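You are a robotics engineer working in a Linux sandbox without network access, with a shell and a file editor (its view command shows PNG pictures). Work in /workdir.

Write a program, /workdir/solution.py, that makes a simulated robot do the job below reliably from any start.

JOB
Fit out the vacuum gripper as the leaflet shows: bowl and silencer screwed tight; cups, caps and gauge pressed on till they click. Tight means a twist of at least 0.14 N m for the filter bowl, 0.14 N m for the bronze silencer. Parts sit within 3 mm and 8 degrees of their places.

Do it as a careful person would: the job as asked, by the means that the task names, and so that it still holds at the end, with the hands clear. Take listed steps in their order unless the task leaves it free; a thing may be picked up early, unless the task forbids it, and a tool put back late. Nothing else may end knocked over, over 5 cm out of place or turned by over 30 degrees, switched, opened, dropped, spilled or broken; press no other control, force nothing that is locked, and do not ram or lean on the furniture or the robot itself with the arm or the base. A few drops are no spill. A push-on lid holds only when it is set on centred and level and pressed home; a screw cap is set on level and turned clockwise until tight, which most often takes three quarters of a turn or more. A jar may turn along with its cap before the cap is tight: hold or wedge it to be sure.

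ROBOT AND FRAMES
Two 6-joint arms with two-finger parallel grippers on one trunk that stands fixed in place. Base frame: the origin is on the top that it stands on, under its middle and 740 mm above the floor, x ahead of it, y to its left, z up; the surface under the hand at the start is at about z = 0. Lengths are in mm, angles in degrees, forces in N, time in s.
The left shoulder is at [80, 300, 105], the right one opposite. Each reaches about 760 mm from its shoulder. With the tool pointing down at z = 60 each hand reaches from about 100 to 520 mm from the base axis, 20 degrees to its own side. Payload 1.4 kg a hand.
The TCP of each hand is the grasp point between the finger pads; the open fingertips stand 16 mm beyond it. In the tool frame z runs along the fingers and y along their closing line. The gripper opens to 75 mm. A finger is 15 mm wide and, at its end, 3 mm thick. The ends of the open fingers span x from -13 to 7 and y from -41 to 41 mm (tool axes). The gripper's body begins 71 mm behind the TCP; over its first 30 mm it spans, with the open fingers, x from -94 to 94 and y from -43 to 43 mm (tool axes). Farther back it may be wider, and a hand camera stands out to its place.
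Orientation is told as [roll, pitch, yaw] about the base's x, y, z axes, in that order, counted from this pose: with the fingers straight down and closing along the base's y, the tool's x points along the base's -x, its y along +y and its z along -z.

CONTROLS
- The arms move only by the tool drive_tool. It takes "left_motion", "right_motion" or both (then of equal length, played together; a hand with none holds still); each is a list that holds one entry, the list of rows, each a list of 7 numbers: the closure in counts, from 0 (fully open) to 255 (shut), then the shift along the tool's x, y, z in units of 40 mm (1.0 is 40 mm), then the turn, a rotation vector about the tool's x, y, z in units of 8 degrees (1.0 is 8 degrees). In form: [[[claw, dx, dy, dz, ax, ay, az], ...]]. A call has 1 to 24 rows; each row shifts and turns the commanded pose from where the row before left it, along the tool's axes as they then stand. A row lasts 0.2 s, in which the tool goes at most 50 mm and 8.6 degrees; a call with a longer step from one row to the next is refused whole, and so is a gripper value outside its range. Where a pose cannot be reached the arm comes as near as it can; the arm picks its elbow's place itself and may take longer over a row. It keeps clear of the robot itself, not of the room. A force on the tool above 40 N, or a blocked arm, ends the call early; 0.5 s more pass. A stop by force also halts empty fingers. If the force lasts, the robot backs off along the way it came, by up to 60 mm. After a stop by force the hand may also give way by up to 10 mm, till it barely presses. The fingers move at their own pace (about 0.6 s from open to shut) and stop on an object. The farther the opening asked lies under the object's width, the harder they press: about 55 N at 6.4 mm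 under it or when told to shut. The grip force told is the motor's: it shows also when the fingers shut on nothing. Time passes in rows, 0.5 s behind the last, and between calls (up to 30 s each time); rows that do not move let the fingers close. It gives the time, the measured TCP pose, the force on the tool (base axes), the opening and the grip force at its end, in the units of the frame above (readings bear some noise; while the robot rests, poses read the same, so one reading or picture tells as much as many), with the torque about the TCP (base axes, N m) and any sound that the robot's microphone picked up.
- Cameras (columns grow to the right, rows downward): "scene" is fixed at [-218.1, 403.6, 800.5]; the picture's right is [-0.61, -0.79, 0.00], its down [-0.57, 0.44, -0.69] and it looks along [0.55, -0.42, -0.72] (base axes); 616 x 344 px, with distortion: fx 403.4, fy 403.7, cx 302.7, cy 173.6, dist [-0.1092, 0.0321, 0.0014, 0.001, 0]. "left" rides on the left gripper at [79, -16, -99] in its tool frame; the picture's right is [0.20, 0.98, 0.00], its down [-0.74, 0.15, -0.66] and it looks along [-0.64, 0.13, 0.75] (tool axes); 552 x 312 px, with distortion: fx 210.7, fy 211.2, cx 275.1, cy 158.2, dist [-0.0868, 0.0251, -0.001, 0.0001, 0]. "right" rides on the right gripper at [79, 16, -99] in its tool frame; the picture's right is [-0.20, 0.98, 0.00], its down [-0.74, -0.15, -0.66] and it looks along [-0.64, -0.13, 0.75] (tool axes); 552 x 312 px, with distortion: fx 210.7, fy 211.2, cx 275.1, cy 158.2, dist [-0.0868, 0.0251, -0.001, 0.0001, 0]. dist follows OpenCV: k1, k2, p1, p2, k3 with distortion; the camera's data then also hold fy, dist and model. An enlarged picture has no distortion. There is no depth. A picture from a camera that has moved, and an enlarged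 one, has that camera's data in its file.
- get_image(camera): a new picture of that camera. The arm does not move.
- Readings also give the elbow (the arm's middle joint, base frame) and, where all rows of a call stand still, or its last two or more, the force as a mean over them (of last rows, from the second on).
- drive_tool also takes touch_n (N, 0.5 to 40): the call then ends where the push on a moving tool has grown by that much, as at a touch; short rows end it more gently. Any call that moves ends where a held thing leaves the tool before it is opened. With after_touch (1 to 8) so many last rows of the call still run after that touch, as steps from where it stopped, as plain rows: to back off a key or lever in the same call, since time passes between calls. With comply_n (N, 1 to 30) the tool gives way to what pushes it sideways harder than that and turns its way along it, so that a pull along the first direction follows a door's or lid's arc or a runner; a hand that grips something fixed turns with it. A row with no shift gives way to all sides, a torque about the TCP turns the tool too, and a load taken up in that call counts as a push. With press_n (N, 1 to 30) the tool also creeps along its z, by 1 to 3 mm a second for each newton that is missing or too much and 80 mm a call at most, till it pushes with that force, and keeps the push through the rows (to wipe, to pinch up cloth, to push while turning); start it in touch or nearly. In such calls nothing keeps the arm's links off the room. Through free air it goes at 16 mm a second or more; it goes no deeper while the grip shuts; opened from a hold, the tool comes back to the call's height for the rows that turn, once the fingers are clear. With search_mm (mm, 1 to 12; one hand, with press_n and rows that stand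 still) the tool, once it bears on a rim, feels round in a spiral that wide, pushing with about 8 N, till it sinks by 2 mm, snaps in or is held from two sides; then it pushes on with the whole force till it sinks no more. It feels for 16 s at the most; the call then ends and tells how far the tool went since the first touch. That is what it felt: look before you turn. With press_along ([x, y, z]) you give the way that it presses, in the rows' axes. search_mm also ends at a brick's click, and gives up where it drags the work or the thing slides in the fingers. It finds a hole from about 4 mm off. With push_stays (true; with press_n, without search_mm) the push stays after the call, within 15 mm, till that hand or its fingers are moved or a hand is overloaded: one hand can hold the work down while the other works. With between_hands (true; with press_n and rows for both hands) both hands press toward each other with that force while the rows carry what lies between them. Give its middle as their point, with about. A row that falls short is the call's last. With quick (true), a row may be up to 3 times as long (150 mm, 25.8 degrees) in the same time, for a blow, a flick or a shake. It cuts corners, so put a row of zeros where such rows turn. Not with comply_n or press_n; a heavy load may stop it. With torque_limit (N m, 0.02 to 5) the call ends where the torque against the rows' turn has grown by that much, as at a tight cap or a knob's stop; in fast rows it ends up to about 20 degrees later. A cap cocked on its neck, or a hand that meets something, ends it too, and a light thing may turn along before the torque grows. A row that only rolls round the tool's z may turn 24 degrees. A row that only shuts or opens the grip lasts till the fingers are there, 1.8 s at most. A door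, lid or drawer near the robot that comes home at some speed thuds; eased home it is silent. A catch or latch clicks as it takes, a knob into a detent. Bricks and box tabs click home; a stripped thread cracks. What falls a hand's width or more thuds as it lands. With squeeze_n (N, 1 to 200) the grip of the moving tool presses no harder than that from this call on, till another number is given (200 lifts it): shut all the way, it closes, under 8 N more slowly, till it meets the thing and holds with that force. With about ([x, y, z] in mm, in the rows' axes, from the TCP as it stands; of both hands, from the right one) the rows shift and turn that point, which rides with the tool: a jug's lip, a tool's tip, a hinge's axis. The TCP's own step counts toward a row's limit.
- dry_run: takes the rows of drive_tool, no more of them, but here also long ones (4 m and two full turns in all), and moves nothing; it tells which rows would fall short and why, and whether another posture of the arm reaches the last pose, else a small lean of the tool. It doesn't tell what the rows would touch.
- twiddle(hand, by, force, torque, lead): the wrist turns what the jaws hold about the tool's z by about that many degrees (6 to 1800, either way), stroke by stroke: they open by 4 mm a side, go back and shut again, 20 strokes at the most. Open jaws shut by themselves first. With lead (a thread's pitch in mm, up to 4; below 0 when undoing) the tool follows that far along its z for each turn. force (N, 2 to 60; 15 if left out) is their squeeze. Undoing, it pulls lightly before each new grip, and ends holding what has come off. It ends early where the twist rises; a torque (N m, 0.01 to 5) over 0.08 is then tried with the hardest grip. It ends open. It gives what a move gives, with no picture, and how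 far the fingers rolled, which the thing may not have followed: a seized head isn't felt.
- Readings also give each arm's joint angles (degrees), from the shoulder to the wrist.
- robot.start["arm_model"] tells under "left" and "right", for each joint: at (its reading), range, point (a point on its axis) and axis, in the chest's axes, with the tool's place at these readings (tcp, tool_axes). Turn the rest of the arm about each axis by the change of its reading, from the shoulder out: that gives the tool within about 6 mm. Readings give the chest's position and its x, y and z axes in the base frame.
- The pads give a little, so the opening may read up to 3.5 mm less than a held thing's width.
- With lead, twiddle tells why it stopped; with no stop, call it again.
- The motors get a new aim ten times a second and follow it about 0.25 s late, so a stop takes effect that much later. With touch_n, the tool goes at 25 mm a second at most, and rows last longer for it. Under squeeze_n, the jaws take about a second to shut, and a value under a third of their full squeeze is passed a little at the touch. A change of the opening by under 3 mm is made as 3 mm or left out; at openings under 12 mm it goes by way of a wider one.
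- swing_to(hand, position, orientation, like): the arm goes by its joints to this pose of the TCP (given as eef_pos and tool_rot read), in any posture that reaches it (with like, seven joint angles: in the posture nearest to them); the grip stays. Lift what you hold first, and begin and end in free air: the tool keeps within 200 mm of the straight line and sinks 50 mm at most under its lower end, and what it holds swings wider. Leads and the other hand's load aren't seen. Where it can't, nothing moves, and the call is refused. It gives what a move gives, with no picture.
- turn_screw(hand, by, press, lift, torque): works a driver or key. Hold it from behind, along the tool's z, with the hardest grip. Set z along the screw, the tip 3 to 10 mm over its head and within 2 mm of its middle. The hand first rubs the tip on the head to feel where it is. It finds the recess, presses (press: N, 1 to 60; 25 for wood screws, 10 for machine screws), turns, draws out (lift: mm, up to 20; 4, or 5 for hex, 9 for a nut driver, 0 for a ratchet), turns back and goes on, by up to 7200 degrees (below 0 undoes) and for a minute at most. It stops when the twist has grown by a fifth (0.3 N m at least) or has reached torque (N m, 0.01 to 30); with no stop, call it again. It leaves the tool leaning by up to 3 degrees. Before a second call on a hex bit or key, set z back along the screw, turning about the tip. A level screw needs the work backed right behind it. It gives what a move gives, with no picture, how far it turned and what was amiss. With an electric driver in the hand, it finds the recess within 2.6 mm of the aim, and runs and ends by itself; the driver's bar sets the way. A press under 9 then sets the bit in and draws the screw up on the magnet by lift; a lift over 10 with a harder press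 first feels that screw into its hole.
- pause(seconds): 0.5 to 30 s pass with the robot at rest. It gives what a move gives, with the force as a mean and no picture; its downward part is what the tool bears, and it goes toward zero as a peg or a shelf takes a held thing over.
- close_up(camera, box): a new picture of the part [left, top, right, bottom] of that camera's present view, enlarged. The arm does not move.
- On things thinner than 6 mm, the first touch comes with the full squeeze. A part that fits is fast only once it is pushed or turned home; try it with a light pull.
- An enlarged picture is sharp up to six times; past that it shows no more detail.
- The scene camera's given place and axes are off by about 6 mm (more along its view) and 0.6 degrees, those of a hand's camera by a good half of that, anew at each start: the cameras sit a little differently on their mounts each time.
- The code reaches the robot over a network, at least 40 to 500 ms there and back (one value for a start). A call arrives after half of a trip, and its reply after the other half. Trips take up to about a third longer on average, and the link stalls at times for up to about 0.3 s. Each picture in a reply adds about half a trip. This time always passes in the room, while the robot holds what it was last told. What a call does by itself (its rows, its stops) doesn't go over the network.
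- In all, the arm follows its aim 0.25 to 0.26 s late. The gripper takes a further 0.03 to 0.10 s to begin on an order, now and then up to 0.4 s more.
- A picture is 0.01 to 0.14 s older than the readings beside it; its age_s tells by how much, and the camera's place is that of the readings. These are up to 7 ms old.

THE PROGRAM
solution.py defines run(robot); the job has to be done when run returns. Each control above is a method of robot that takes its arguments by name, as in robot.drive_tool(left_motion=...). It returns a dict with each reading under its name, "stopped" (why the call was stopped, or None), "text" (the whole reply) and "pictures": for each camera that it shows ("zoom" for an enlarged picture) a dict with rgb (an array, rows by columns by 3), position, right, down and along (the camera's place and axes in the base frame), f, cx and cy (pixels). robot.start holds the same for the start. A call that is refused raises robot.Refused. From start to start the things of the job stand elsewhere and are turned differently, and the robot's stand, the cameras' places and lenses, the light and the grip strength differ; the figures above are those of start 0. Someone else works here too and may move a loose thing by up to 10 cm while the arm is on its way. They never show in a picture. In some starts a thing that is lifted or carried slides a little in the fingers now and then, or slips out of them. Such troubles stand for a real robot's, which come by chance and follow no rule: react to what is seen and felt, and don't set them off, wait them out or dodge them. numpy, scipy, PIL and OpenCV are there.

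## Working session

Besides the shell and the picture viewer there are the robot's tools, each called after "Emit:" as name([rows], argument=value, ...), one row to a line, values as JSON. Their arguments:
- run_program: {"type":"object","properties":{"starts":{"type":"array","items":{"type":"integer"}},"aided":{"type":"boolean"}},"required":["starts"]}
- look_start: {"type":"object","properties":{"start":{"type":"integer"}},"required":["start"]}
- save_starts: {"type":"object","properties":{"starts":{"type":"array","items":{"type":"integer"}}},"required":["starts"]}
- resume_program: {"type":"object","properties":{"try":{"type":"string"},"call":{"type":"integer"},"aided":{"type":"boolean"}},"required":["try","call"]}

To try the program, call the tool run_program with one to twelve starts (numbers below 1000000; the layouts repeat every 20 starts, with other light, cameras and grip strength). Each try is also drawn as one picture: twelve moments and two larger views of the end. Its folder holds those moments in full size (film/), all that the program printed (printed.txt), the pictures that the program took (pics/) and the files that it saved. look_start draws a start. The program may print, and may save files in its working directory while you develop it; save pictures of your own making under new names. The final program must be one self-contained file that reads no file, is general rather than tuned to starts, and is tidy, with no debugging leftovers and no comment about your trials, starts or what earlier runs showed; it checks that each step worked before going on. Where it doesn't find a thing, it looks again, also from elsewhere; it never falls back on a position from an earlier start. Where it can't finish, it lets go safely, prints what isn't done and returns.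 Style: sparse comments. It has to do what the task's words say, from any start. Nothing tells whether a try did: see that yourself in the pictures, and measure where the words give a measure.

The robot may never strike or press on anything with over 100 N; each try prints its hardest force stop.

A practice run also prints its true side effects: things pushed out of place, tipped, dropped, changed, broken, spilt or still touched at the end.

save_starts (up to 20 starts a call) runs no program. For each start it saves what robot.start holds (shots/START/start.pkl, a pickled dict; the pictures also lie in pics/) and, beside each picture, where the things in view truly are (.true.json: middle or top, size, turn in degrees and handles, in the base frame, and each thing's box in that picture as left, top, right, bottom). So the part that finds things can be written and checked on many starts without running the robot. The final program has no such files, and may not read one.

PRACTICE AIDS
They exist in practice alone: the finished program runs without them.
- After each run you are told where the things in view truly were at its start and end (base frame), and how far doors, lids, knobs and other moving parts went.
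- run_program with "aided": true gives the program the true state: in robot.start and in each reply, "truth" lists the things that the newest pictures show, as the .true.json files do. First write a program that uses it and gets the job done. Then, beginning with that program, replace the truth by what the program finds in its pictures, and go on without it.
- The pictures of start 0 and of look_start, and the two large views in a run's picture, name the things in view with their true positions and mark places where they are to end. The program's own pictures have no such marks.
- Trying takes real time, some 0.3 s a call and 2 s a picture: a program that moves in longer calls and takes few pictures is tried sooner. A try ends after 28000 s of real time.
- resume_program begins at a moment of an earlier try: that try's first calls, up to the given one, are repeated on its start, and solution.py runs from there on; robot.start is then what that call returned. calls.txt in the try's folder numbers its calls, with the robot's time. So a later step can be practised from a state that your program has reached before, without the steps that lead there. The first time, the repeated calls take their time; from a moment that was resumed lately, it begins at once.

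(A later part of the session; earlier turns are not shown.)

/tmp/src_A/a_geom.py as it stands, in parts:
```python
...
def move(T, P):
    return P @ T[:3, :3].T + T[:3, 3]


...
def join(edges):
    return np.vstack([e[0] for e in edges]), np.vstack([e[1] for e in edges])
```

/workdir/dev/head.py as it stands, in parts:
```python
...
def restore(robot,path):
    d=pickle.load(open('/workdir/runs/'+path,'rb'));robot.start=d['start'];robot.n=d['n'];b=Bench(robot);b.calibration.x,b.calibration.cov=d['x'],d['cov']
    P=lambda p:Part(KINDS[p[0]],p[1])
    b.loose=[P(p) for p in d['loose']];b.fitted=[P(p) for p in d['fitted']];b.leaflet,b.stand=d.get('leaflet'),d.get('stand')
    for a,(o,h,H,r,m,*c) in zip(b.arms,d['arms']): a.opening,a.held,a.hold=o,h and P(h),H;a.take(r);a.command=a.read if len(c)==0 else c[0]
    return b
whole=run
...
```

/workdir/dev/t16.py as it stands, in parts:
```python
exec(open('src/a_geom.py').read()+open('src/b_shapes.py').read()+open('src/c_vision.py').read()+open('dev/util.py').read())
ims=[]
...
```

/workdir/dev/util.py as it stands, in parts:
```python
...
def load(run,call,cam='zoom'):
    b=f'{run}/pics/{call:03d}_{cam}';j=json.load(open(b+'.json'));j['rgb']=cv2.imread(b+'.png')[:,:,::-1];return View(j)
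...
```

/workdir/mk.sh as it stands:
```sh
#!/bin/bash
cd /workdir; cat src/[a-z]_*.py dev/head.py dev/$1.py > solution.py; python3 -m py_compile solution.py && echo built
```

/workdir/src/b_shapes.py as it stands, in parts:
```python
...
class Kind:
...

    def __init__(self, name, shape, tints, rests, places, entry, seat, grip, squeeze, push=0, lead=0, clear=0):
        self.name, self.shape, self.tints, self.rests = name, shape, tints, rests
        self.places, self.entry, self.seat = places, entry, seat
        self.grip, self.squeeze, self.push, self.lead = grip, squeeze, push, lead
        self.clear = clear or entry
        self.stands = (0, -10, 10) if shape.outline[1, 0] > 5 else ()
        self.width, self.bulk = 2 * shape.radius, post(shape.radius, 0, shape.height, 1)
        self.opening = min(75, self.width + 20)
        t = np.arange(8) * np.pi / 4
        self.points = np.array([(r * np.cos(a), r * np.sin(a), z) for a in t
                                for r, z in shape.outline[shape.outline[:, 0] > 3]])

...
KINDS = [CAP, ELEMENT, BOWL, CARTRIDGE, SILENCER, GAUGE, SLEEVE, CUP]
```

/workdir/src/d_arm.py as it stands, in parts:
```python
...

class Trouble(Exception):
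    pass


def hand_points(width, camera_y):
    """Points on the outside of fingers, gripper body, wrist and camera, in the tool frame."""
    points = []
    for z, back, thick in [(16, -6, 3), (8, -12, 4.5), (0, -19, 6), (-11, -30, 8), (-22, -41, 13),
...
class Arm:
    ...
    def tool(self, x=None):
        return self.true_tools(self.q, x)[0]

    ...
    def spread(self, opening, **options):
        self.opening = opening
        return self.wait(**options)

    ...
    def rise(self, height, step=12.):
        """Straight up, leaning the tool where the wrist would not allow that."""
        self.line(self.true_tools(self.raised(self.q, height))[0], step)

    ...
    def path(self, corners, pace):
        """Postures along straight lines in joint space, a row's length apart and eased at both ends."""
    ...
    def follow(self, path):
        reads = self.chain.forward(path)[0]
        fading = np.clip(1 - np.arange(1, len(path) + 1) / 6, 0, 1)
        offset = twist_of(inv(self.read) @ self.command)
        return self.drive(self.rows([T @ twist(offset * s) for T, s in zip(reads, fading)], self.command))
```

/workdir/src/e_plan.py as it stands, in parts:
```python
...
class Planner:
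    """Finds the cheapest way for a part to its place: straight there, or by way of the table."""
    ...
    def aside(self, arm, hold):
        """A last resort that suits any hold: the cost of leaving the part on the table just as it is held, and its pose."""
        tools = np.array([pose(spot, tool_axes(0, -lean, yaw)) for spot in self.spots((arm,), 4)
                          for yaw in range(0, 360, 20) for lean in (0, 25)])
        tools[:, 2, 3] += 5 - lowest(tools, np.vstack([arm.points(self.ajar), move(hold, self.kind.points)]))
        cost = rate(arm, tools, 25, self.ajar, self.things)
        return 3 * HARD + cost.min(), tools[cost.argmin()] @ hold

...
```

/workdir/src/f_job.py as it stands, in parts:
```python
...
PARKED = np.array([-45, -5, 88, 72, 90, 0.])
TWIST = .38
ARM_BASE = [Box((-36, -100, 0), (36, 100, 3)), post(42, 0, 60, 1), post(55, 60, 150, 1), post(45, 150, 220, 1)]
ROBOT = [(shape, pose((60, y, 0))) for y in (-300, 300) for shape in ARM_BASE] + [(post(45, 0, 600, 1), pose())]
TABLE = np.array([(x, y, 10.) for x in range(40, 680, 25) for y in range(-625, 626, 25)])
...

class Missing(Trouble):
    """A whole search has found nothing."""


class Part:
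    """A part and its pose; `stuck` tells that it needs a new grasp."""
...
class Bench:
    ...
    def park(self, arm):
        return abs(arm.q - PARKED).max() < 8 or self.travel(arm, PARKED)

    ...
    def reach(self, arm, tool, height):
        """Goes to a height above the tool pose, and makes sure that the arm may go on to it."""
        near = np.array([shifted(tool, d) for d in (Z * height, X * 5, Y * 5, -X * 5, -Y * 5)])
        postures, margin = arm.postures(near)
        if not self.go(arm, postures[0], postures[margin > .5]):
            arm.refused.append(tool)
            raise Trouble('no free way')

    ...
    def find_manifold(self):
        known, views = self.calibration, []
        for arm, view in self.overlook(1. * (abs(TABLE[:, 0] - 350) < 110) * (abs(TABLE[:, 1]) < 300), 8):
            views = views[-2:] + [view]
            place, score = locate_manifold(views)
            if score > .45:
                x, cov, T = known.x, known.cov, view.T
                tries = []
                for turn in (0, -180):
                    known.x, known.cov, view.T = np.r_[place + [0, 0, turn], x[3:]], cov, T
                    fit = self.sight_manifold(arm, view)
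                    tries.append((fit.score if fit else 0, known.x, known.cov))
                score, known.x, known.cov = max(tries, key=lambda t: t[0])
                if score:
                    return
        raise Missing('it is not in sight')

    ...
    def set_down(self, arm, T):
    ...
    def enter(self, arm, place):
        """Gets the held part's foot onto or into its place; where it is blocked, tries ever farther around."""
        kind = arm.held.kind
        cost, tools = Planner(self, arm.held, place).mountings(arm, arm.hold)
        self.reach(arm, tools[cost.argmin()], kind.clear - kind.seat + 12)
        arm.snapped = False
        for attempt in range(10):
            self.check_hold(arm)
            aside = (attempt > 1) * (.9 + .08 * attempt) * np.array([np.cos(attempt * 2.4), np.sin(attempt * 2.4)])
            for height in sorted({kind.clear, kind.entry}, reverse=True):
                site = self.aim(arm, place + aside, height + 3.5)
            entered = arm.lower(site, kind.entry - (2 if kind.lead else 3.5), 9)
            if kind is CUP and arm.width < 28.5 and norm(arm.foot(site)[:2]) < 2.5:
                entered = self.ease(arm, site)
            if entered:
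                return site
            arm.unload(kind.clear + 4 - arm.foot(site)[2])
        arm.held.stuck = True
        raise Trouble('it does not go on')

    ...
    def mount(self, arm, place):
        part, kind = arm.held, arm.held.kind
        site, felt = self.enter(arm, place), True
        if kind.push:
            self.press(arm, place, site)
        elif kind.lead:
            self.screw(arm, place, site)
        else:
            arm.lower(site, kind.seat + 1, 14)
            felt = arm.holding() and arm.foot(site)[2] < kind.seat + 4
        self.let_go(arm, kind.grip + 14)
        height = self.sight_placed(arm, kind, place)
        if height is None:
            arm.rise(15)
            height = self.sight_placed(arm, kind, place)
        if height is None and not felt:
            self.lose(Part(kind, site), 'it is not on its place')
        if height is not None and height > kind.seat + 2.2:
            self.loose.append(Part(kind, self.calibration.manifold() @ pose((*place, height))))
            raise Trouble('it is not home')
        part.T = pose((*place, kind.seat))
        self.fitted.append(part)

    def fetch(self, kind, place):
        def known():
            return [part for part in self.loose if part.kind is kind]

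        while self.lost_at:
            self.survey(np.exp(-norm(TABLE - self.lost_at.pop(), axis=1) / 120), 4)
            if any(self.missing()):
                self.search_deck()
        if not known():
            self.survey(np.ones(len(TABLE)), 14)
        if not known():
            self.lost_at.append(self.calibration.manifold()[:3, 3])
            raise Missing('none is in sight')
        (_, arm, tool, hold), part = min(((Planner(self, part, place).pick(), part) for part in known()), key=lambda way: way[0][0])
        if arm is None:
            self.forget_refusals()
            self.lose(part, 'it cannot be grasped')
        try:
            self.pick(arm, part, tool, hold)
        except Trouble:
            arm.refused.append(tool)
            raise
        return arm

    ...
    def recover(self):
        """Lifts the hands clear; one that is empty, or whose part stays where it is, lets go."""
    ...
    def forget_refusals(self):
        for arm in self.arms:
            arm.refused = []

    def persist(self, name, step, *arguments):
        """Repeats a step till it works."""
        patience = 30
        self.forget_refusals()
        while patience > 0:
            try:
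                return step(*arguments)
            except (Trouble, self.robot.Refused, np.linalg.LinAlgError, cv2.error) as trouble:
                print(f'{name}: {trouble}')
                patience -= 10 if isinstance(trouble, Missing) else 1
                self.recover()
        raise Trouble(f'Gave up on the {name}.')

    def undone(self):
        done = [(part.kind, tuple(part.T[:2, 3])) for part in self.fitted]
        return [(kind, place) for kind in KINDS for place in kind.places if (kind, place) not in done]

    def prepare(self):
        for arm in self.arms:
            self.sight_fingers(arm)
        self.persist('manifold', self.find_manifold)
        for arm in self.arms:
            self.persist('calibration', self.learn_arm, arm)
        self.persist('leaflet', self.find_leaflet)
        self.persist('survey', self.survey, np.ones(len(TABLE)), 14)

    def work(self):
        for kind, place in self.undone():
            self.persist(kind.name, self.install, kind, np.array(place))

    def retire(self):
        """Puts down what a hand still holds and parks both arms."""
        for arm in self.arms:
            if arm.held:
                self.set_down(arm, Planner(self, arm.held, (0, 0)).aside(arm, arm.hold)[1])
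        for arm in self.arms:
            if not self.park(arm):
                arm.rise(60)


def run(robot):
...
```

View /workdir/pics/a.png

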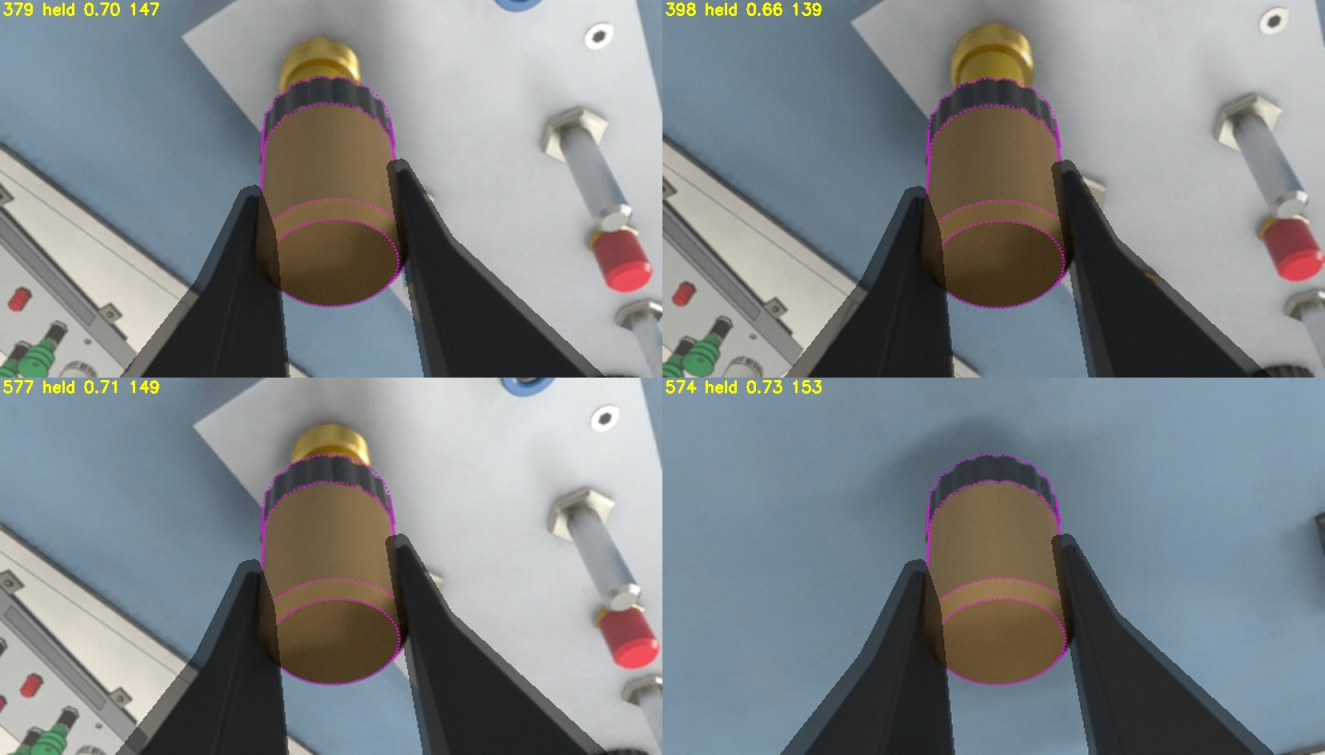

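```bash
cd /workdir; sed -n '/saved 13/,$p' runs/026_start74/log.txt | cut -c1-260 | head -90; sed -n '/saved 1 /,/saved 2 /p' runs/026_start92/log.txt | cut -c1-260;  sed -n '/saved 5 /,/saved 6 /p' runs/026_start76/log.txt | cut -c1-260 | head -20
```

```text
saved 13 at call 891 t 1663.0
cup plan left tilt 14 lean 14 at [165.9 242.8  18.1] # 891
      [894] dry_run: left hand would fall short: row 17 (row 17: the arm would meet the robot's body; short by 7.0 mm and 0.0 degrees; another posture of the arm reaches the last pose)
      [895] dry_run: left hand would fall short: row 5 (row 5: the arm would meet the robot's body; short by 6.0 mm and 0.0 degrees; another posture of the arm reaches the last pose)
cup: no free way
   TROUBLE # 895
cup plan left tilt 7 lean 7 at [165.9 242.8  18.1] # 897
      [898] dry_run: left hand would fall short: row 13, 15, 16, 17 (row 13: the arm would meet the robot's body; short by 5.0 mm and 0.0 degrees; no clear posture reaches the last pose from here; it does with the tool turned by [-8.0, 13.0, 1.0] degrees about
      [899] dry_run: left hand would fall short: row 1, 2, 3, 4, 5, 6 (row 1: the arm would meet the robot's body; short by 13.0 mm and 1.0 degrees; no clear posture reaches the last pose from here; it does with the tool turned by [-8.0, 13.0, 1.0] degrees abo
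cup: no free way
   TROUBLE # 899
cup plan left tilt 7 lean 7 at [165.9 242.8  18.1] # 901
      [902] dry_run: left hand would fall short: row 19, 20, 21, 22, 23, 24 (row 19: the arm would meet the robot's body; short by 6.0 mm and 3.0 degrees; no clear posture reaches the last pose from here; it does with the tool turned by [-1.0, 15.0, -1.0] degr
      [903] dry_run: left hand would fall short: row 1, 2, 3, 4, 5, 6 (row 1: the arm would meet the robot's body; short by 30.0 mm and 12.0 degrees; no clear posture reaches the last pose from here; it does with the tool turned by [-1.0, 15.0, -1.0] degrees a
cup: no free way
   TROUBLE # 903
cup plan left tilt 14 lean 14 at [165.9 242.8  18.1] # 905
      [906] dry_run: left hand would fall short: row 14, 16, 17, 18 (row 14: the arm would meet the robot's body; short by 8.0 mm and 1.0 degrees; no clear posture reaches the last pose from here; it does with the tool turned by [-5.0, 14.0, 3.0] degrees about
      [907] dry_run: left hand would fall short: row 1, 2, 3, 4, 5, 6 (row 1: the arm would meet the robot's body; short by 43.0 mm and 3.0 degrees; no clear posture reaches the last pose from here; it does with the tool turned by [-5.0, 14.0, 3.0] degrees abo
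cup: no free way
   TROUBLE # 907
cup plan left tilt 14 lean 14 at [165.9 242.8  18.1] # 909
      [910] dry_run: left hand would fall short: row 18, 19, 20, 21, 22, 23, 24 (row 18: the arm would meet the robot's body; short by 4.0 mm and 2.0 degrees; no clear posture reaches the last pose from here; it does with the tool turned by [6.0, 13.0, -3.0] d
      [911] dry_run: left hand would fall short: row 1, 2, 3, 4, 5, 6 (row 1: the arm would meet the robot's body; short by 25.0 mm and 14.0 degrees; no clear posture reaches the last pose from here; it does with the tool turned by [6.0, 13.0, -3.0] degrees ab
cup: no free way
   TROUBLE # 911
cup plan right tilt 28 lean 28 at [165.9 242.8  18.1] # 913
      [914] dry_run: right hand would fall short: row 22, 23, 24 (row 22: the arm would meet the other arm; short by 7.0 mm and 0.0 degrees; no clear posture reaches the last pose from here; it does with the tool turned by [7.0, 11.0, 7.0] degrees about the ba
      [915] dry_run: right hand would fall short: row 4, 5, 6 (row 4: the arm would meet the other arm; short by 7.0 mm and 0.0 degrees; no clear posture reaches the last pose from here; it does with the tool turned by [7.0, 11.0, 7.0] degrees about the base a
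cup: no free way
   TROUBLE # 915
cup plan right tilt 14 lean 14 at [468.8 -61.9  16.1] # 917
cup: it is no longer where it was
   TROUBLE # 920
   survey 4 ['cup'] # 924
cup plan right tilt 14 lean 14 at [468.1 -60.9  18.1] # 930
cup: it is no longer where it was
   TROUBLE # 935
   survey 4 ['cup'] # 939
cup plan right tilt 14 lean 14 at [470.3 -60.3  18.1] # 944
      [954] held 0.32 64 [ 0.5 -0.5 -1.2 -0.2 -1.1 -0. ]
    held 0.32 64 [ 0.5 -0.5 -1.2 -0.2 -1.1 -0. ] # 954
      [954] held 0.36 87 [ 11.3   0.9  -1.1   6.3 -11.8   3.8]
    held 0.36 87 [ 11.3   0.9  -1.1   6.3 -11.8   3.8] # 954
      [954] held 0.36 60 [-5.3  2.5  4.1  6.8  0.7 -0.2]
    held 0.36 60 [-5.3  2.5  4.1  6.8  0.7 -0.2] # 954
      [954] held 0.33 96 [ -2.9  -5.   -8.4   0.3 -12.1   0.5]
    held 0.33 96 [ -2.9  -5.   -8.4   0.3 -12.1   0.5] # 954
      [954] held 0.38 51 [-6.9  1.8 -4.8  5.9 -3.9 -1.9]
    held 0.38 51 [-6.9  1.8 -4.8  5.9 -3.9 -1.9] # 954
      [954] held 0.31 85 [  2.4  -5.  -10.1  -0.1   7.8  -0.3]
    held 0.31 85 [  2.4  -5.  -10.1  -0.1   7.8  -0.3] # 954
      [954] held 0.36 45 [-6.1  2.9 -0.8  7.5 -0.2 -5. ]
    held 0.36 45 [-6.1  2.9 -0.8  7.5 -0.2 -5. ] # 954
    held 0.81 159 [-0.5  0.8  1.5  1.8  1.   0.5] # 957
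    enter False foot [ 0.6  0.8 40.4] lean [-0.5 -0.4] F [-2.1 -3.8  0.6] tq [ 1. -1. -2.] lag [-1.9 -0.3  6.3] w 26.4 # 970
    ease True foot [ 0.6  1.  35.1] lean [-0.  0.] F [-1.  -1.8 -1.5] tq [1. 2. 0.] lag [-1.7  0.1  1. ] w 33.2 # 971
    ease True foot [ 0.6  1.  35.1] lean [-0.  0.] F [-1.  -1.8 -1.5] tq [1. 2. 0.] lag [-1.7  0.1  1. ] w 33.2 # 971
    held 0.60 150 [-2.6 -0.7  3.7 -2.  11.3 -1. ] # 972
    held 0.78 201 [ 4.9 -1.   2.4 -1.8 -3.1 -1. ] # 972
    held 0.65 163 [ 0.3 -0.7  3.8 -0.5 10.9 -0.5] # 978
    eased True foot [ 0.9 -0.6 36.4] lean [8.9 5.8] F [0.3 0.1 0.9] tq [-5. -2.  2.] lag [-1.1 -1.3 -2.8] w 32.2 # 978
      [986] drive_tool: heard: snap
    press True foot [ 1.3 -0.5 26.9] lean [-0.7 -0.9] F [-4.3 -4.7 14.5] tq [ 14. -11.  -3.] lag [-0.9 -2.2 42.8] w 32.5 # 986
   result 0.9
saved 14 at call 991 t 1846.1
cup plan right tilt 28 lean 28 at [165.9 242.8  18.1] # 991
      [992] dry_run: right hand would fall short: row 14, 15 (row 14: the arm would meet the other arm; short by 13.0 mm and 0.0 degrees; no clear posture reaches the last pose from here; it does with the tool turned by [-4.0, 13.0, 6.0] degrees about the base
      [993] dry_run: right hand would fall short: row 3, 4, 5, 6 (row 3: the arm would meet the other arm; short by 19.0 mm and 0.0 degrees; no clear posture reaches the last pose from here; it does with the tool turned by [-4.0, 13.0, 6.0] degrees about the b
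cup: no free way
   TROUBLE # 993
cup plan left tilt 21 lean 21 at [165.9 242.8  18.1] # 995
      [998] dry_run: left hand would fall short: row 17, 18 (row 17: the arm would meet the robot's body; short by 4.0 mm and 0.0 degrees; another posture of the arm reaches the last pose)
      [999] dry_run: left hand would fall short: row 4, 5 (row 4: the arm would meet the robot's body; short by 6.0 mm and 0.0 degrees; another posture of the arm reaches the last pose)
cup: no free way
   TROUBLE # 999
cup plan left tilt 21 lean 21 at [165.9 242.8  18.1] # 1001
      [1002] dry_run: left hand would fall short: row 18, 19, 20, 21, 22, 23, 24 (row 18: the arm would meet the robot's body; short by 6.0 mm and 3.0 degrees; no clear posture reaches the last pose from here; it does with the tool turned by [6.0, 13.0, -5.0] 
      [1003] dry_run: left hand would fall short: row 1, 2, 3, 4, 5, 6 (row 1: the arm would meet the robot's body; short by 28.0 mm and 15.0 degrees; no clear posture reaches the last pose from here; it does with the tool turned by [6.0, 13.0, -5.0] degrees a
cup: no free way
   TROUBLE # 1003
cup plan left tilt 7 lean 7 at [165.9 242.8  18.1] # 1005
      [1006] dry_run: left hand would fall short: row 17 (row 17: the arm would meet the robot's body; short by 7.0 mm and 0.0 degrees; no clear posture reaches the last pose from here; it does with the tool turned by [-14.0, 6.0, -1.0] degrees about the base 
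      [1007] dry_run: left hand would fall short: row 4, 5, 6 (row 4: the arm would meet the robot's body; short by 4.0 mm and 0.0 degrees; no clear posture reaches the last pose from here; it does with the tool turned by [-14.0, 6.0, -1.0] degrees about the b
cup: no free way
   TROUBLE # 1007
cup plan left tilt 0 lean 0 at [165.9 242.8  18.1] # 1009
      [1010] dry_run: left hand would fall short: row 21, 22, 23, 24 (row 21: the arm would meet the robot's body; short by 40.0 mm and 0.0 degrees; no clear posture reaches the last pose from here; it does with the tool turned by [-1.0, 15.0, 1.0] degrees abo
      [1011] dry_run: left hand would fall short: row 3, 4, 5, 6 (row 3: the arm would meet the robot's body; short by 35.0 mm and 0.0 degrees; no clear posture reaches the last pose from here; it does with the tool turned by [-1.0, 15.0, 1.0] degrees about th
cup: no free way
saved 1 at call 153 t 274.5
cap plan right tilt 0 lean 0 at [ 145.6 -347.2    9. ] # 153
      [154] dry_run: right hand would fall short: row 19, 22 (row 19: the arm would meet the robot's body; short by 5.0 mm and 1.0 degrees; no clear posture reaches the last pose from here; it does with the tool turned by [-3.0, 15.0, 0.0] degrees about the ba
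      [155] dry_run: right hand would fall short: row 1, 2, 3, 4, 5, 6 (row 1: the arm would meet the robot's body; short by 17.0 mm and 5.0 degrees; another posture of the arm reaches the last pose)
cap: no free way
   TROUBLE # 155
cap plan right tilt 28 lean -28 at [ 145.6 -347.2    9. ] # 159
      [160] dry_run: right hand would fall short: row 22, 23, 24 (row 22: the arm would meet the robot's body; short by 5.0 mm and 0.0 degrees; no clear posture reaches the last pose from here; it does with the tool turned by [2.0, 13.0, 7.0] degrees about the
      [161] dry_run: right hand would fall short: row 4, 5, 6 (row 4: the arm would meet the robot's body; short by 4.0 mm and 0.0 degrees; no clear posture reaches the last pose from here; it does with the tool turned by [2.0, 13.0, 7.0] degrees about the bas
cap: no free way
   TROUBLE # 161
cap plan right tilt 28 lean -28 at [ 145.6 -347.2    9. ] # 163
      [166] loose 0.18 32 [ 21.4 -10.    1.3   0.    0.    0. ]
cap: it is no longer where it was
   TROUBLE # 166
   survey 4 ['cap', 'sleeve'] # 170
cap plan right tilt 7 lean 7 at [ 204.9 -324.6    9. ] # 179
    held 0.97 77 [ 0.2  0.5 -0.2 -0.9  0.4 -0.1] # 189
    held 1.00 78 [ 0.   0.  -0.  -0.   0.1 -0. ] # 192
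    enter True foot [-0.2  0.5 10.5] lean [0.1 0.1] F [1.  0.1 0.1] tq [-5.  3.  3.] lag [ 1.1 -0.9  2.3] w 14.9 # 199
      [205] drive_tool: heard: snap
    press True foot [0.  0.2 3.6] lean [-0.6 -0.3] F [2.8 0.7 8.1] tq [-4. 10. -1.] lag [ 0.7 -0.3 14.2] w 14.7 # 205
   result -0.1
saved 2 at call 210 t 355.2
saved 5 at call 297 t 456.6
silencer plan right tilt 30 lean 60 at [ 211.5 -397.7   17.4] # 297
      [298] dry_run: right hand would fall short: row 21, 22, 23, 24 (row 21: the arm would meet the robot's body; short by 30.0 mm and 0.0 degrees; another posture of the arm reaches the last pose)
      [299] dry_run: right hand would fall short: row 1, 2, 3, 4, 5, 6 (row 1: joint 6 at its end (1 is at the shoulder); short by 123.0 mm and 55.0 degrees; another posture of the arm reaches the last pose)
silencer: no free way
   TROUBLE # 299
silencer plan right tilt 48 lean -42 at [ 211.5 -397.7   17.4] # 303
      [308] drive_tool: right hand out of reach, approached as far as the arm can: row 2 (row 2: the arm would meet the robot's body; short by 4.0 mm and 0.0 degrees)
silencer: the fingers met something
   TROUBLE # 308
   survey 4 ['silencer'] # 312
silencer plan right tilt 0 lean -90 at [ 211.3 -397.1   15.9] # 316
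    held 0.79 143 [-1.2  0.4 -1.3  0.   0.7  0. ] # 325
   set down [ 317.3 -514.5   15.9] 90 # 325
    held 0.75 134 [ 0.4 -0.   0.3  0.   0.1  0. ] # 328
silencer plan right tilt 48 lean -42 at [ 299.7 -500.1   16. ] # 336
    held 0.94 182 [ 0.1  0.2  0.  -0.3 -0.2  0.3] # 346
   set down [ 280. -440.    0.] 0 # 346
    held 0.96 186 [ 0.1 -0.   0.1 -0.1 -0.1  0. ] # 349
silencer plan right tilt 0 lean 0 at [ 280.5 -441.4   22.6] # 356
```

```bash
cd /workdir; python3 - <<'E'
p='src/f_job.py';s=open(p).read()
s=s.replace('''class Missing(Trouble):
    """A whole search has found nothing."""


''','')
s=s.replace("raise Missing('it is not in sight')","raise Trouble('it is not in sight', 10)")
s=s.replace("raise Missing('none is in sight')","raise Trouble('none is in sight', 10)")
s=s.replace("raise Trouble('no free way')","raise Trouble('no free way', .25)")
s=s.replace("if kind.push:","if kind.clicks:")
s=s[:s.index("    def persist(self")]+'''    def persist(self, name, step, *arguments):
        """Repeats a step till it works; False if it has to give up."""
        self.forget_refusals()
        spent = 0
        while spent < PATIENCE:
            try:
                if spent:
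                    self.recover()
                step(*arguments)
                return True
            except (Trouble, self.robot.Refused, np.linalg.LinAlgError, cv2.error) as trouble:
                print(f'{name}: {trouble}')
                spent += getattr(trouble, 'weight', 1)
        return False

    def undone(self):
        done = [(part.kind, tuple(part.T[:2, 3])) for part in self.fitted]
        return [(kind, place) for kind in KINDS for place in kind.places if (kind, place) not in done]

    def prepare(self):
        steps = [('fingers', self.sight_fingers, arm) for arm in self.arms] + [('manifold', self.find_manifold)]
        steps += [('calibration', self.learn_arm, arm) for arm in self.arms]
        steps += [('leaflet', self.find_leaflet), ('survey', self.survey, np.ones(len(TABLE)), 14)]
        return all(self.persist(*step) for step in steps)

    def work(self):
        return all(self.persist(kind.name, self.install, kind, np.array(place)) for kind, place in self.undone())

    def retire(self):
        """Puts down what a hand still holds and parks both arms."""
        self.recover()
        for arm in self.arms:
            if arm.held:
                self.set_down(arm, Planner(self, arm.held, (0, 0)).aside(arm, arm.hold)[1])
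        for arm in self.arms:
            if not self.park(arm):
                arm.rise(60)


def run(robot):
    bench = Bench(robot)
    done = bench.prepare() and bench.work()
    bench.persist('parking', bench.retire)
    print('All parts are fitted.' if done else 'Not fitted: ' + ', '.join(kind.name for kind, _ in bench.undone()))
'''
s=s.replace("TWIST = .38\n","TWIST, PATIENCE = .38, 40\n")
open(p,'w').write(s)
p='src/d_arm.py';s=open(p).read()
s=s.replace('''class Trouble(Exception):
    pass
''','''class Trouble(Exception):
    """A step has not worked; the weight tells how much patience that costs."""

    def __init__(self, why, weight=1):
        super().__init__(why)
        self.weight = weight
''')
open(p,'w').write(s)
p='src/b_shapes.py';s=open(p).read()
s=s.replace("squeeze, push=0, lead=0, clear=0)","squeeze, clicks=False, screws=False, clear=0)").replace("self.grip, self.squeeze, self.push, self.lead = grip, squeeze, push, lead","self.grip, self.squeeze, self.clicks, self.screws = grip, squeeze, clicks, screws")
s=s.replace("push=22","clicks=True").replace("push=25","clicks=True").replace("lead=2","screws=True")
open(p,'w').write(s)
E
sed -i 's/kind\.lead/kind.screws/g' src/*.py; grep -n "lead\b\|push" src/*.py
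cat > dev/x15.py <<'E'
def main(robot):
    for f in sorted(glob.glob('/workdir/runs/*/state_*.pkl'),reverse=True):
        if not any(k in f for k in RESUME): continue
        d=pickle.load(open(f,'rb'))
        if any(abs(a[3]['time_s']-robot.start['time_s'])<.06 for a in d['arms']): break
    else: raise Exception('no state')
    b=restore(robot,f[14:]);print(b.work());b.persist('parking',b.retire)
RESUME=['026_start83/state_13','026_start78/state_10']
E
./mk.sh x15; grep "saved 13" runs/026_start83/log.txt; grep "saved 10" runs/026_start78/log.txt; sed -n 745,752p runs/026_start83/calls.txt | cut -c1-150
```

```text
src/d_arm.py:218:        """How far the tool is from where it was sent; it grows with the push on it."""
src/d_arm.py:289:        """Takes the push off the tool by sending it to where it is."""
built
saved 13 at call 749 t 1079.6
saved 10 at call 599 t 900.0
745 1076.8 s drive_tool
746 1077.8 s drive_tool
747 1079.6 s drive_tool
748 1079.7 s close_up
749 1081.1 s close_up
750 1083.6 s dry_run
751 1088.8 s drive_tool
752 1088.9 s close_up
```

```bash
cd /workdir; cat > dev/x15.py <<'E'
def main(robot):
    b=restore(robot,'026_start83/state_13.pkl');print(b.work());b.persist('parking',b.retire)
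E
./mk.sh x15
```

```text
built
```

Emit:
resume_program(try="026_start83", call=749)

```text
start 83: the program ran to its end; ended at 1353 s after 164 calls; force stops 0; side effects: none; picture: runs/027_start83/film.png
truly, at the start (base frame, mm): spacer sleeve middle [533.0, 53.0, 13.0], turned -88.0 degrees; spacer sleeve middle [284.0, 236.0, 13.0], turned 179.0 degrees; spacer sleeve middle [270.0, 382.0, 13.0], turned -146.0 degrees; spacer sleeve middle [483.0, 287.0, 13.0], turned -85.0 degrees; filter element middle [219.0, -268.0, 13.0], turned -62.0 degrees; ejector cartridge middle [533.0, -308.0, 22.0], turned 87.0 degrees; suction cup middle [428.0, 291.0, 18.0], turned -59.0 degrees; suction cup middle [304.0, 33.0, 18.0], turned 110.0 degrees; suction cup middle [465.0, 4.0, 18.0], turned 60.0 degrees; suction cup middle [501.0, 170.0, 18.0], turned 128.0 degrees; blanking cap middle [526.0, -96.0, 9.0], turned 8.0 degrees; blanking cap middle [402.0, -341.0, 9.0], turned -92.0 degrees; filter bowl middle [298.0, -112.0, 22.0], turned -47.0 degrees; bronze silencer middle [380.0, -217.0, 16.0], turned 97.0 degrees; vacuum gauge middle [443.0, -261.0, 38.0], turned -102.0 degrees; parts stand middle [448.0, -237.0, 17.0], turned -102.0 degrees
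truly, at the end (base frame, mm): spacer sleeve middle [356.0, -5.0, 63.0], turned -71.0 degrees; spacer sleeve middle [414.0, 105.0, 63.0], turned 166.0 degrees; spacer sleeve middle [356.0, 105.0, 63.0], turned -113.0 degrees; filter element middle [385.0, 168.0, 69.0], turned 98.0 degrees; suction cup middle [414.0, 105.0, 93.0], turned -83.0 degrees; suction cup middle [356.0, -5.0, 93.0], turned 111.0 degrees; suction cup middle [356.0, 105.0, 93.0], turned 56.0 degrees; suction cup middle [414.0, -5.0, 93.0], turned 130.0 degrees; blanking cap middle [356.0, 50.0, 59.0], turned 62.0 degrees; blanking cap middle [414.0, 50.0, 59.0], turned -42.0 degrees; filter bowl middle [385.0, 168.0, 68.0], turned -146.0 degrees; bronze silencer middle [413.0, -65.0, 69.0], turned 22.0 degrees; vacuum gauge middle [355.0, -65.0, 61.0], turned -160.0 degrees; parts stand middle [448.0, -237.0, 17.0], turned -102.0 degrees
done    TROUBLE # 909 calls 913 t 1353.1 cpu 69
```

```bash
cd /workdir; cut -c1-220 runs/027_start83/log.txt
```

```text
cup plan left tilt 0 lean 0 at [303.8  32.9  18.1] # 749
      [752] loose 0.17 32 [-8.3 -7.6 -0.8 -0.  -0.1  0. ]
cup: it is no longer where it was
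   TROUBLE # 752
   survey 4 ['cup'] # 756
cup plan left tilt 14 lean 14 at [465.3   7.9  17.1] # 763
      [778] held 0.24 52 [-3.5  0.6 -1.2 -0.6  4.4 -0.2]
    held 0.24 52 [-3.5  0.6 -1.2 -0.6  4.4 -0.2] # 778
      [778] held 0.29 72 [-1.6  3.  -9.6  2.  -5.1  1.2]
    held 0.29 72 [-1.6  3.  -9.6  2.  -5.1  1.2] # 778
      [778] held 0.30 60 [ -8.1  -4.3  -7.5 -11.6   7.4   0.3]
    held 0.30 60 [ -8.1  -4.3  -7.5 -11.6   7.4   0.3] # 778
      [778] held 0.28 77 [ -1.2   6.4  -4.5 -11.2   0.3 -11.7]
    held 0.28 77 [ -1.2   6.4  -4.5 -11.2   0.3 -11.7] # 778
      [778] held 0.29 31 [-7.5 -0.4 -4.5  1.3 -2.5 -0.4]
    held 0.29 31 [-7.5 -0.4 -4.5  1.3 -2.5 -0.4] # 778
      [778] held 0.25 67 [ -3.6   1.4 -10.3  -1.2   9.7  -2.4]
    held 0.25 67 [ -3.6   1.4 -10.3  -1.2   9.7  -2.4] # 778
      [778] held 0.29 31 [-14.9  -1.1  -9.1  -2.4   8.    1.6]
    held 0.29 31 [-14.9  -1.1  -9.1  -2.4   8.    1.6] # 778
    held 0.65 136 [ 1.3  0.9 -0.3 -0.1  0.  -0. ] # 781
    enter False foot [ 0.6  0.5 39.6] lean [-0.5  0.3] F [-3.   1.8  2.5] tq [1. 1. 1.] lag [3.4 3.1 7.6] w 26.1 # 791
    ease True foot [-0.5 -0.5 31. ] lean [ 0.5 -0.1] F [ 1.  -1.3  1. ] tq [4. 6. 0.] lag [2.7 1.9 1.5] w 33.0 # 793
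    ease True foot [-0.5 -0.5 31. ] lean [ 0.5 -0.1] F [ 1.  -1.3  1. ] tq [4. 6. 0.] lag [2.7 1.9 1.5] w 33.0 # 793
      [794] held 0.47 102 [ 2.6  1.5 -3.1  0.6 -3.5  0.1]
    held 0.47 102 [ 2.6  1.5 -3.1  0.6 -3.5  0.1] # 794
      [794] held 0.40 97 [ 4.5  0.4  1.5 -1.1 -7.1 -0.7]
    held 0.40 97 [ 4.5  0.4  1.5 -1.1 -7.1 -0.7] # 794
    held 0.92 148 [-4.8  1.5  5.9  2.8  3.  -0.1] # 794
      [797] held 0.48 101 [ 1.9  1.6 -0.4  1.1 -2.2  0.3]
    held 0.48 101 [ 1.9  1.6 -0.4  1.1 -2.2  0.3] # 797
      [797] held 0.41 114 [ 5.8  0.  -9.3 -2.7 -1.8 -1.6]
    held 0.41 114 [ 5.8  0.  -9.3 -2.7 -1.8 -1.6] # 797
    held 0.89 142 [-3.7  1.2  8.4  2.8  2.8 -0.1] # 797
cup: it has turned in the fingers
   TROUBLE # 797
    held 0.93 147 [ 0.2  0.1 -0.2 -0.  -0.   0. ] # 804
    enter True foot [-0.2  0.  37.6] lean [ 0.4 -0.1] F [-0.5  0.  -0.7] tq [ 2.  2. -4.] lag [3.6 3.  0.9] w 31.8 # 812
      [818] drive_tool: heard: snap
    press True foot [-0.9 -1.3 28.4] lean [-0.8  0.7] F [ 2.7 -0.3 14.6] tq [26. 15. -6.] lag [ 2.3  1.1 27.7] w 31.5 # 818
   result -0.3
saved 14 at call 823 t 1205.5
cup plan left tilt 24 lean 156 at [289.9 125.5  18.1] # 823
    held 0.71 142 [-0.3 -0.1 -1.7 -0.9 -0.3  0.4] # 834
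   set down [245.9  76.2  28. ] 108 # 834
    held 0.72 142 [ 0.6 -0.1 -1.2 -0.5 -0.8  0.2] # 837
cup plan right tilt 47 lean -36 at [240.   59.1  15.6] # 845
    held 0.66 57 [-2.1  0.4 -1.8  0.5  5.1 -0.3] # 859
   set down [220.  40.   0.] 0 # 859
    held 0.72 58 [ 0.6  0.4  1.6  0.6 -2.  -0.4] # 862
cup plan left tilt 14 lean 14 at [220.7  40.6  18.1] # 869
    held 0.72 147 [ 0.8  0.7 -0.2 -0.3 -0.3 -0.1] # 881
    held 0.93 195 [-0.6  0.1  0.6  0.5  0.2  0.1] # 884
    enter True foot [ 0.7  0.6 34.8] lean [-0.2 -0.1] F [ 0.  -1.1  1. ] tq [ 5. -2.  2.] lag [4.7 2.9 0.6] w 33.0 # 896
      [904] drive_tool: heard: snap
    press True foot [ 0.7 -0.7 27.1] lean [-0.7  0.7] F [-3.8  2.3 15.5] tq [36. -4.  1.] lag [ 5.6  2.5 47.3] w 32.4 # 904
   result 0.2
saved 15 at call 909 t 1343.8
True
   TROUBLE # 909
```

View /workdir/runs/027_start83/film.png

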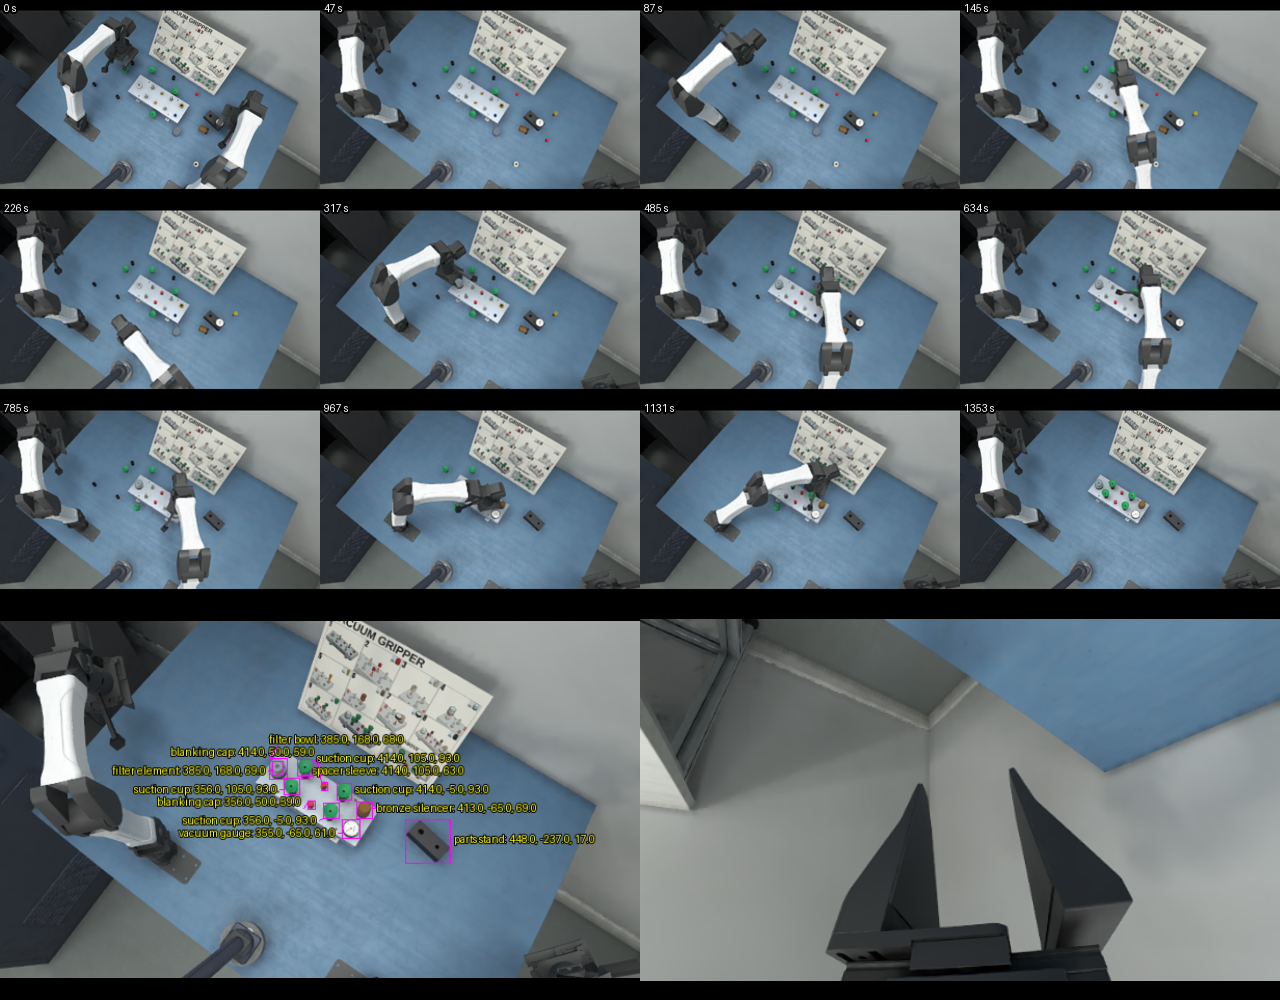

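```bash
cd /workdir; cat > dev/x16.py <<'E'
def main(robot):
    rng=np.random.default_rng(int(abs(robot.start['left_eef_pos'][2]*1000+robot.start['right_eef_pos'][0]*77)))
    todo=[k for k in KINDS if rng.random()<.6];follow=Arm.follow
    print('will drop',[k.name for k in todo])
    def dropping(arm,path):
        if arm.held and arm.held.kind in todo:
            todo.remove(arm.held.kind);n=max(2,int(len(path)*rng.uniform(.25,1)));follow(arm,path[:n])
            print('   DROP',arm.held.kind.name,'at',move(arm.tool()@arm.hold,arm.held.kind.shape.centre),'#',SPY.n)
            arm.spread(arm.held.kind.width+10);arm.spread(0);return False
        return follow(arm,path)
    Arm.follow=dropping
    whole(robot)
E
./mk.sh x16
```

```text
built
```

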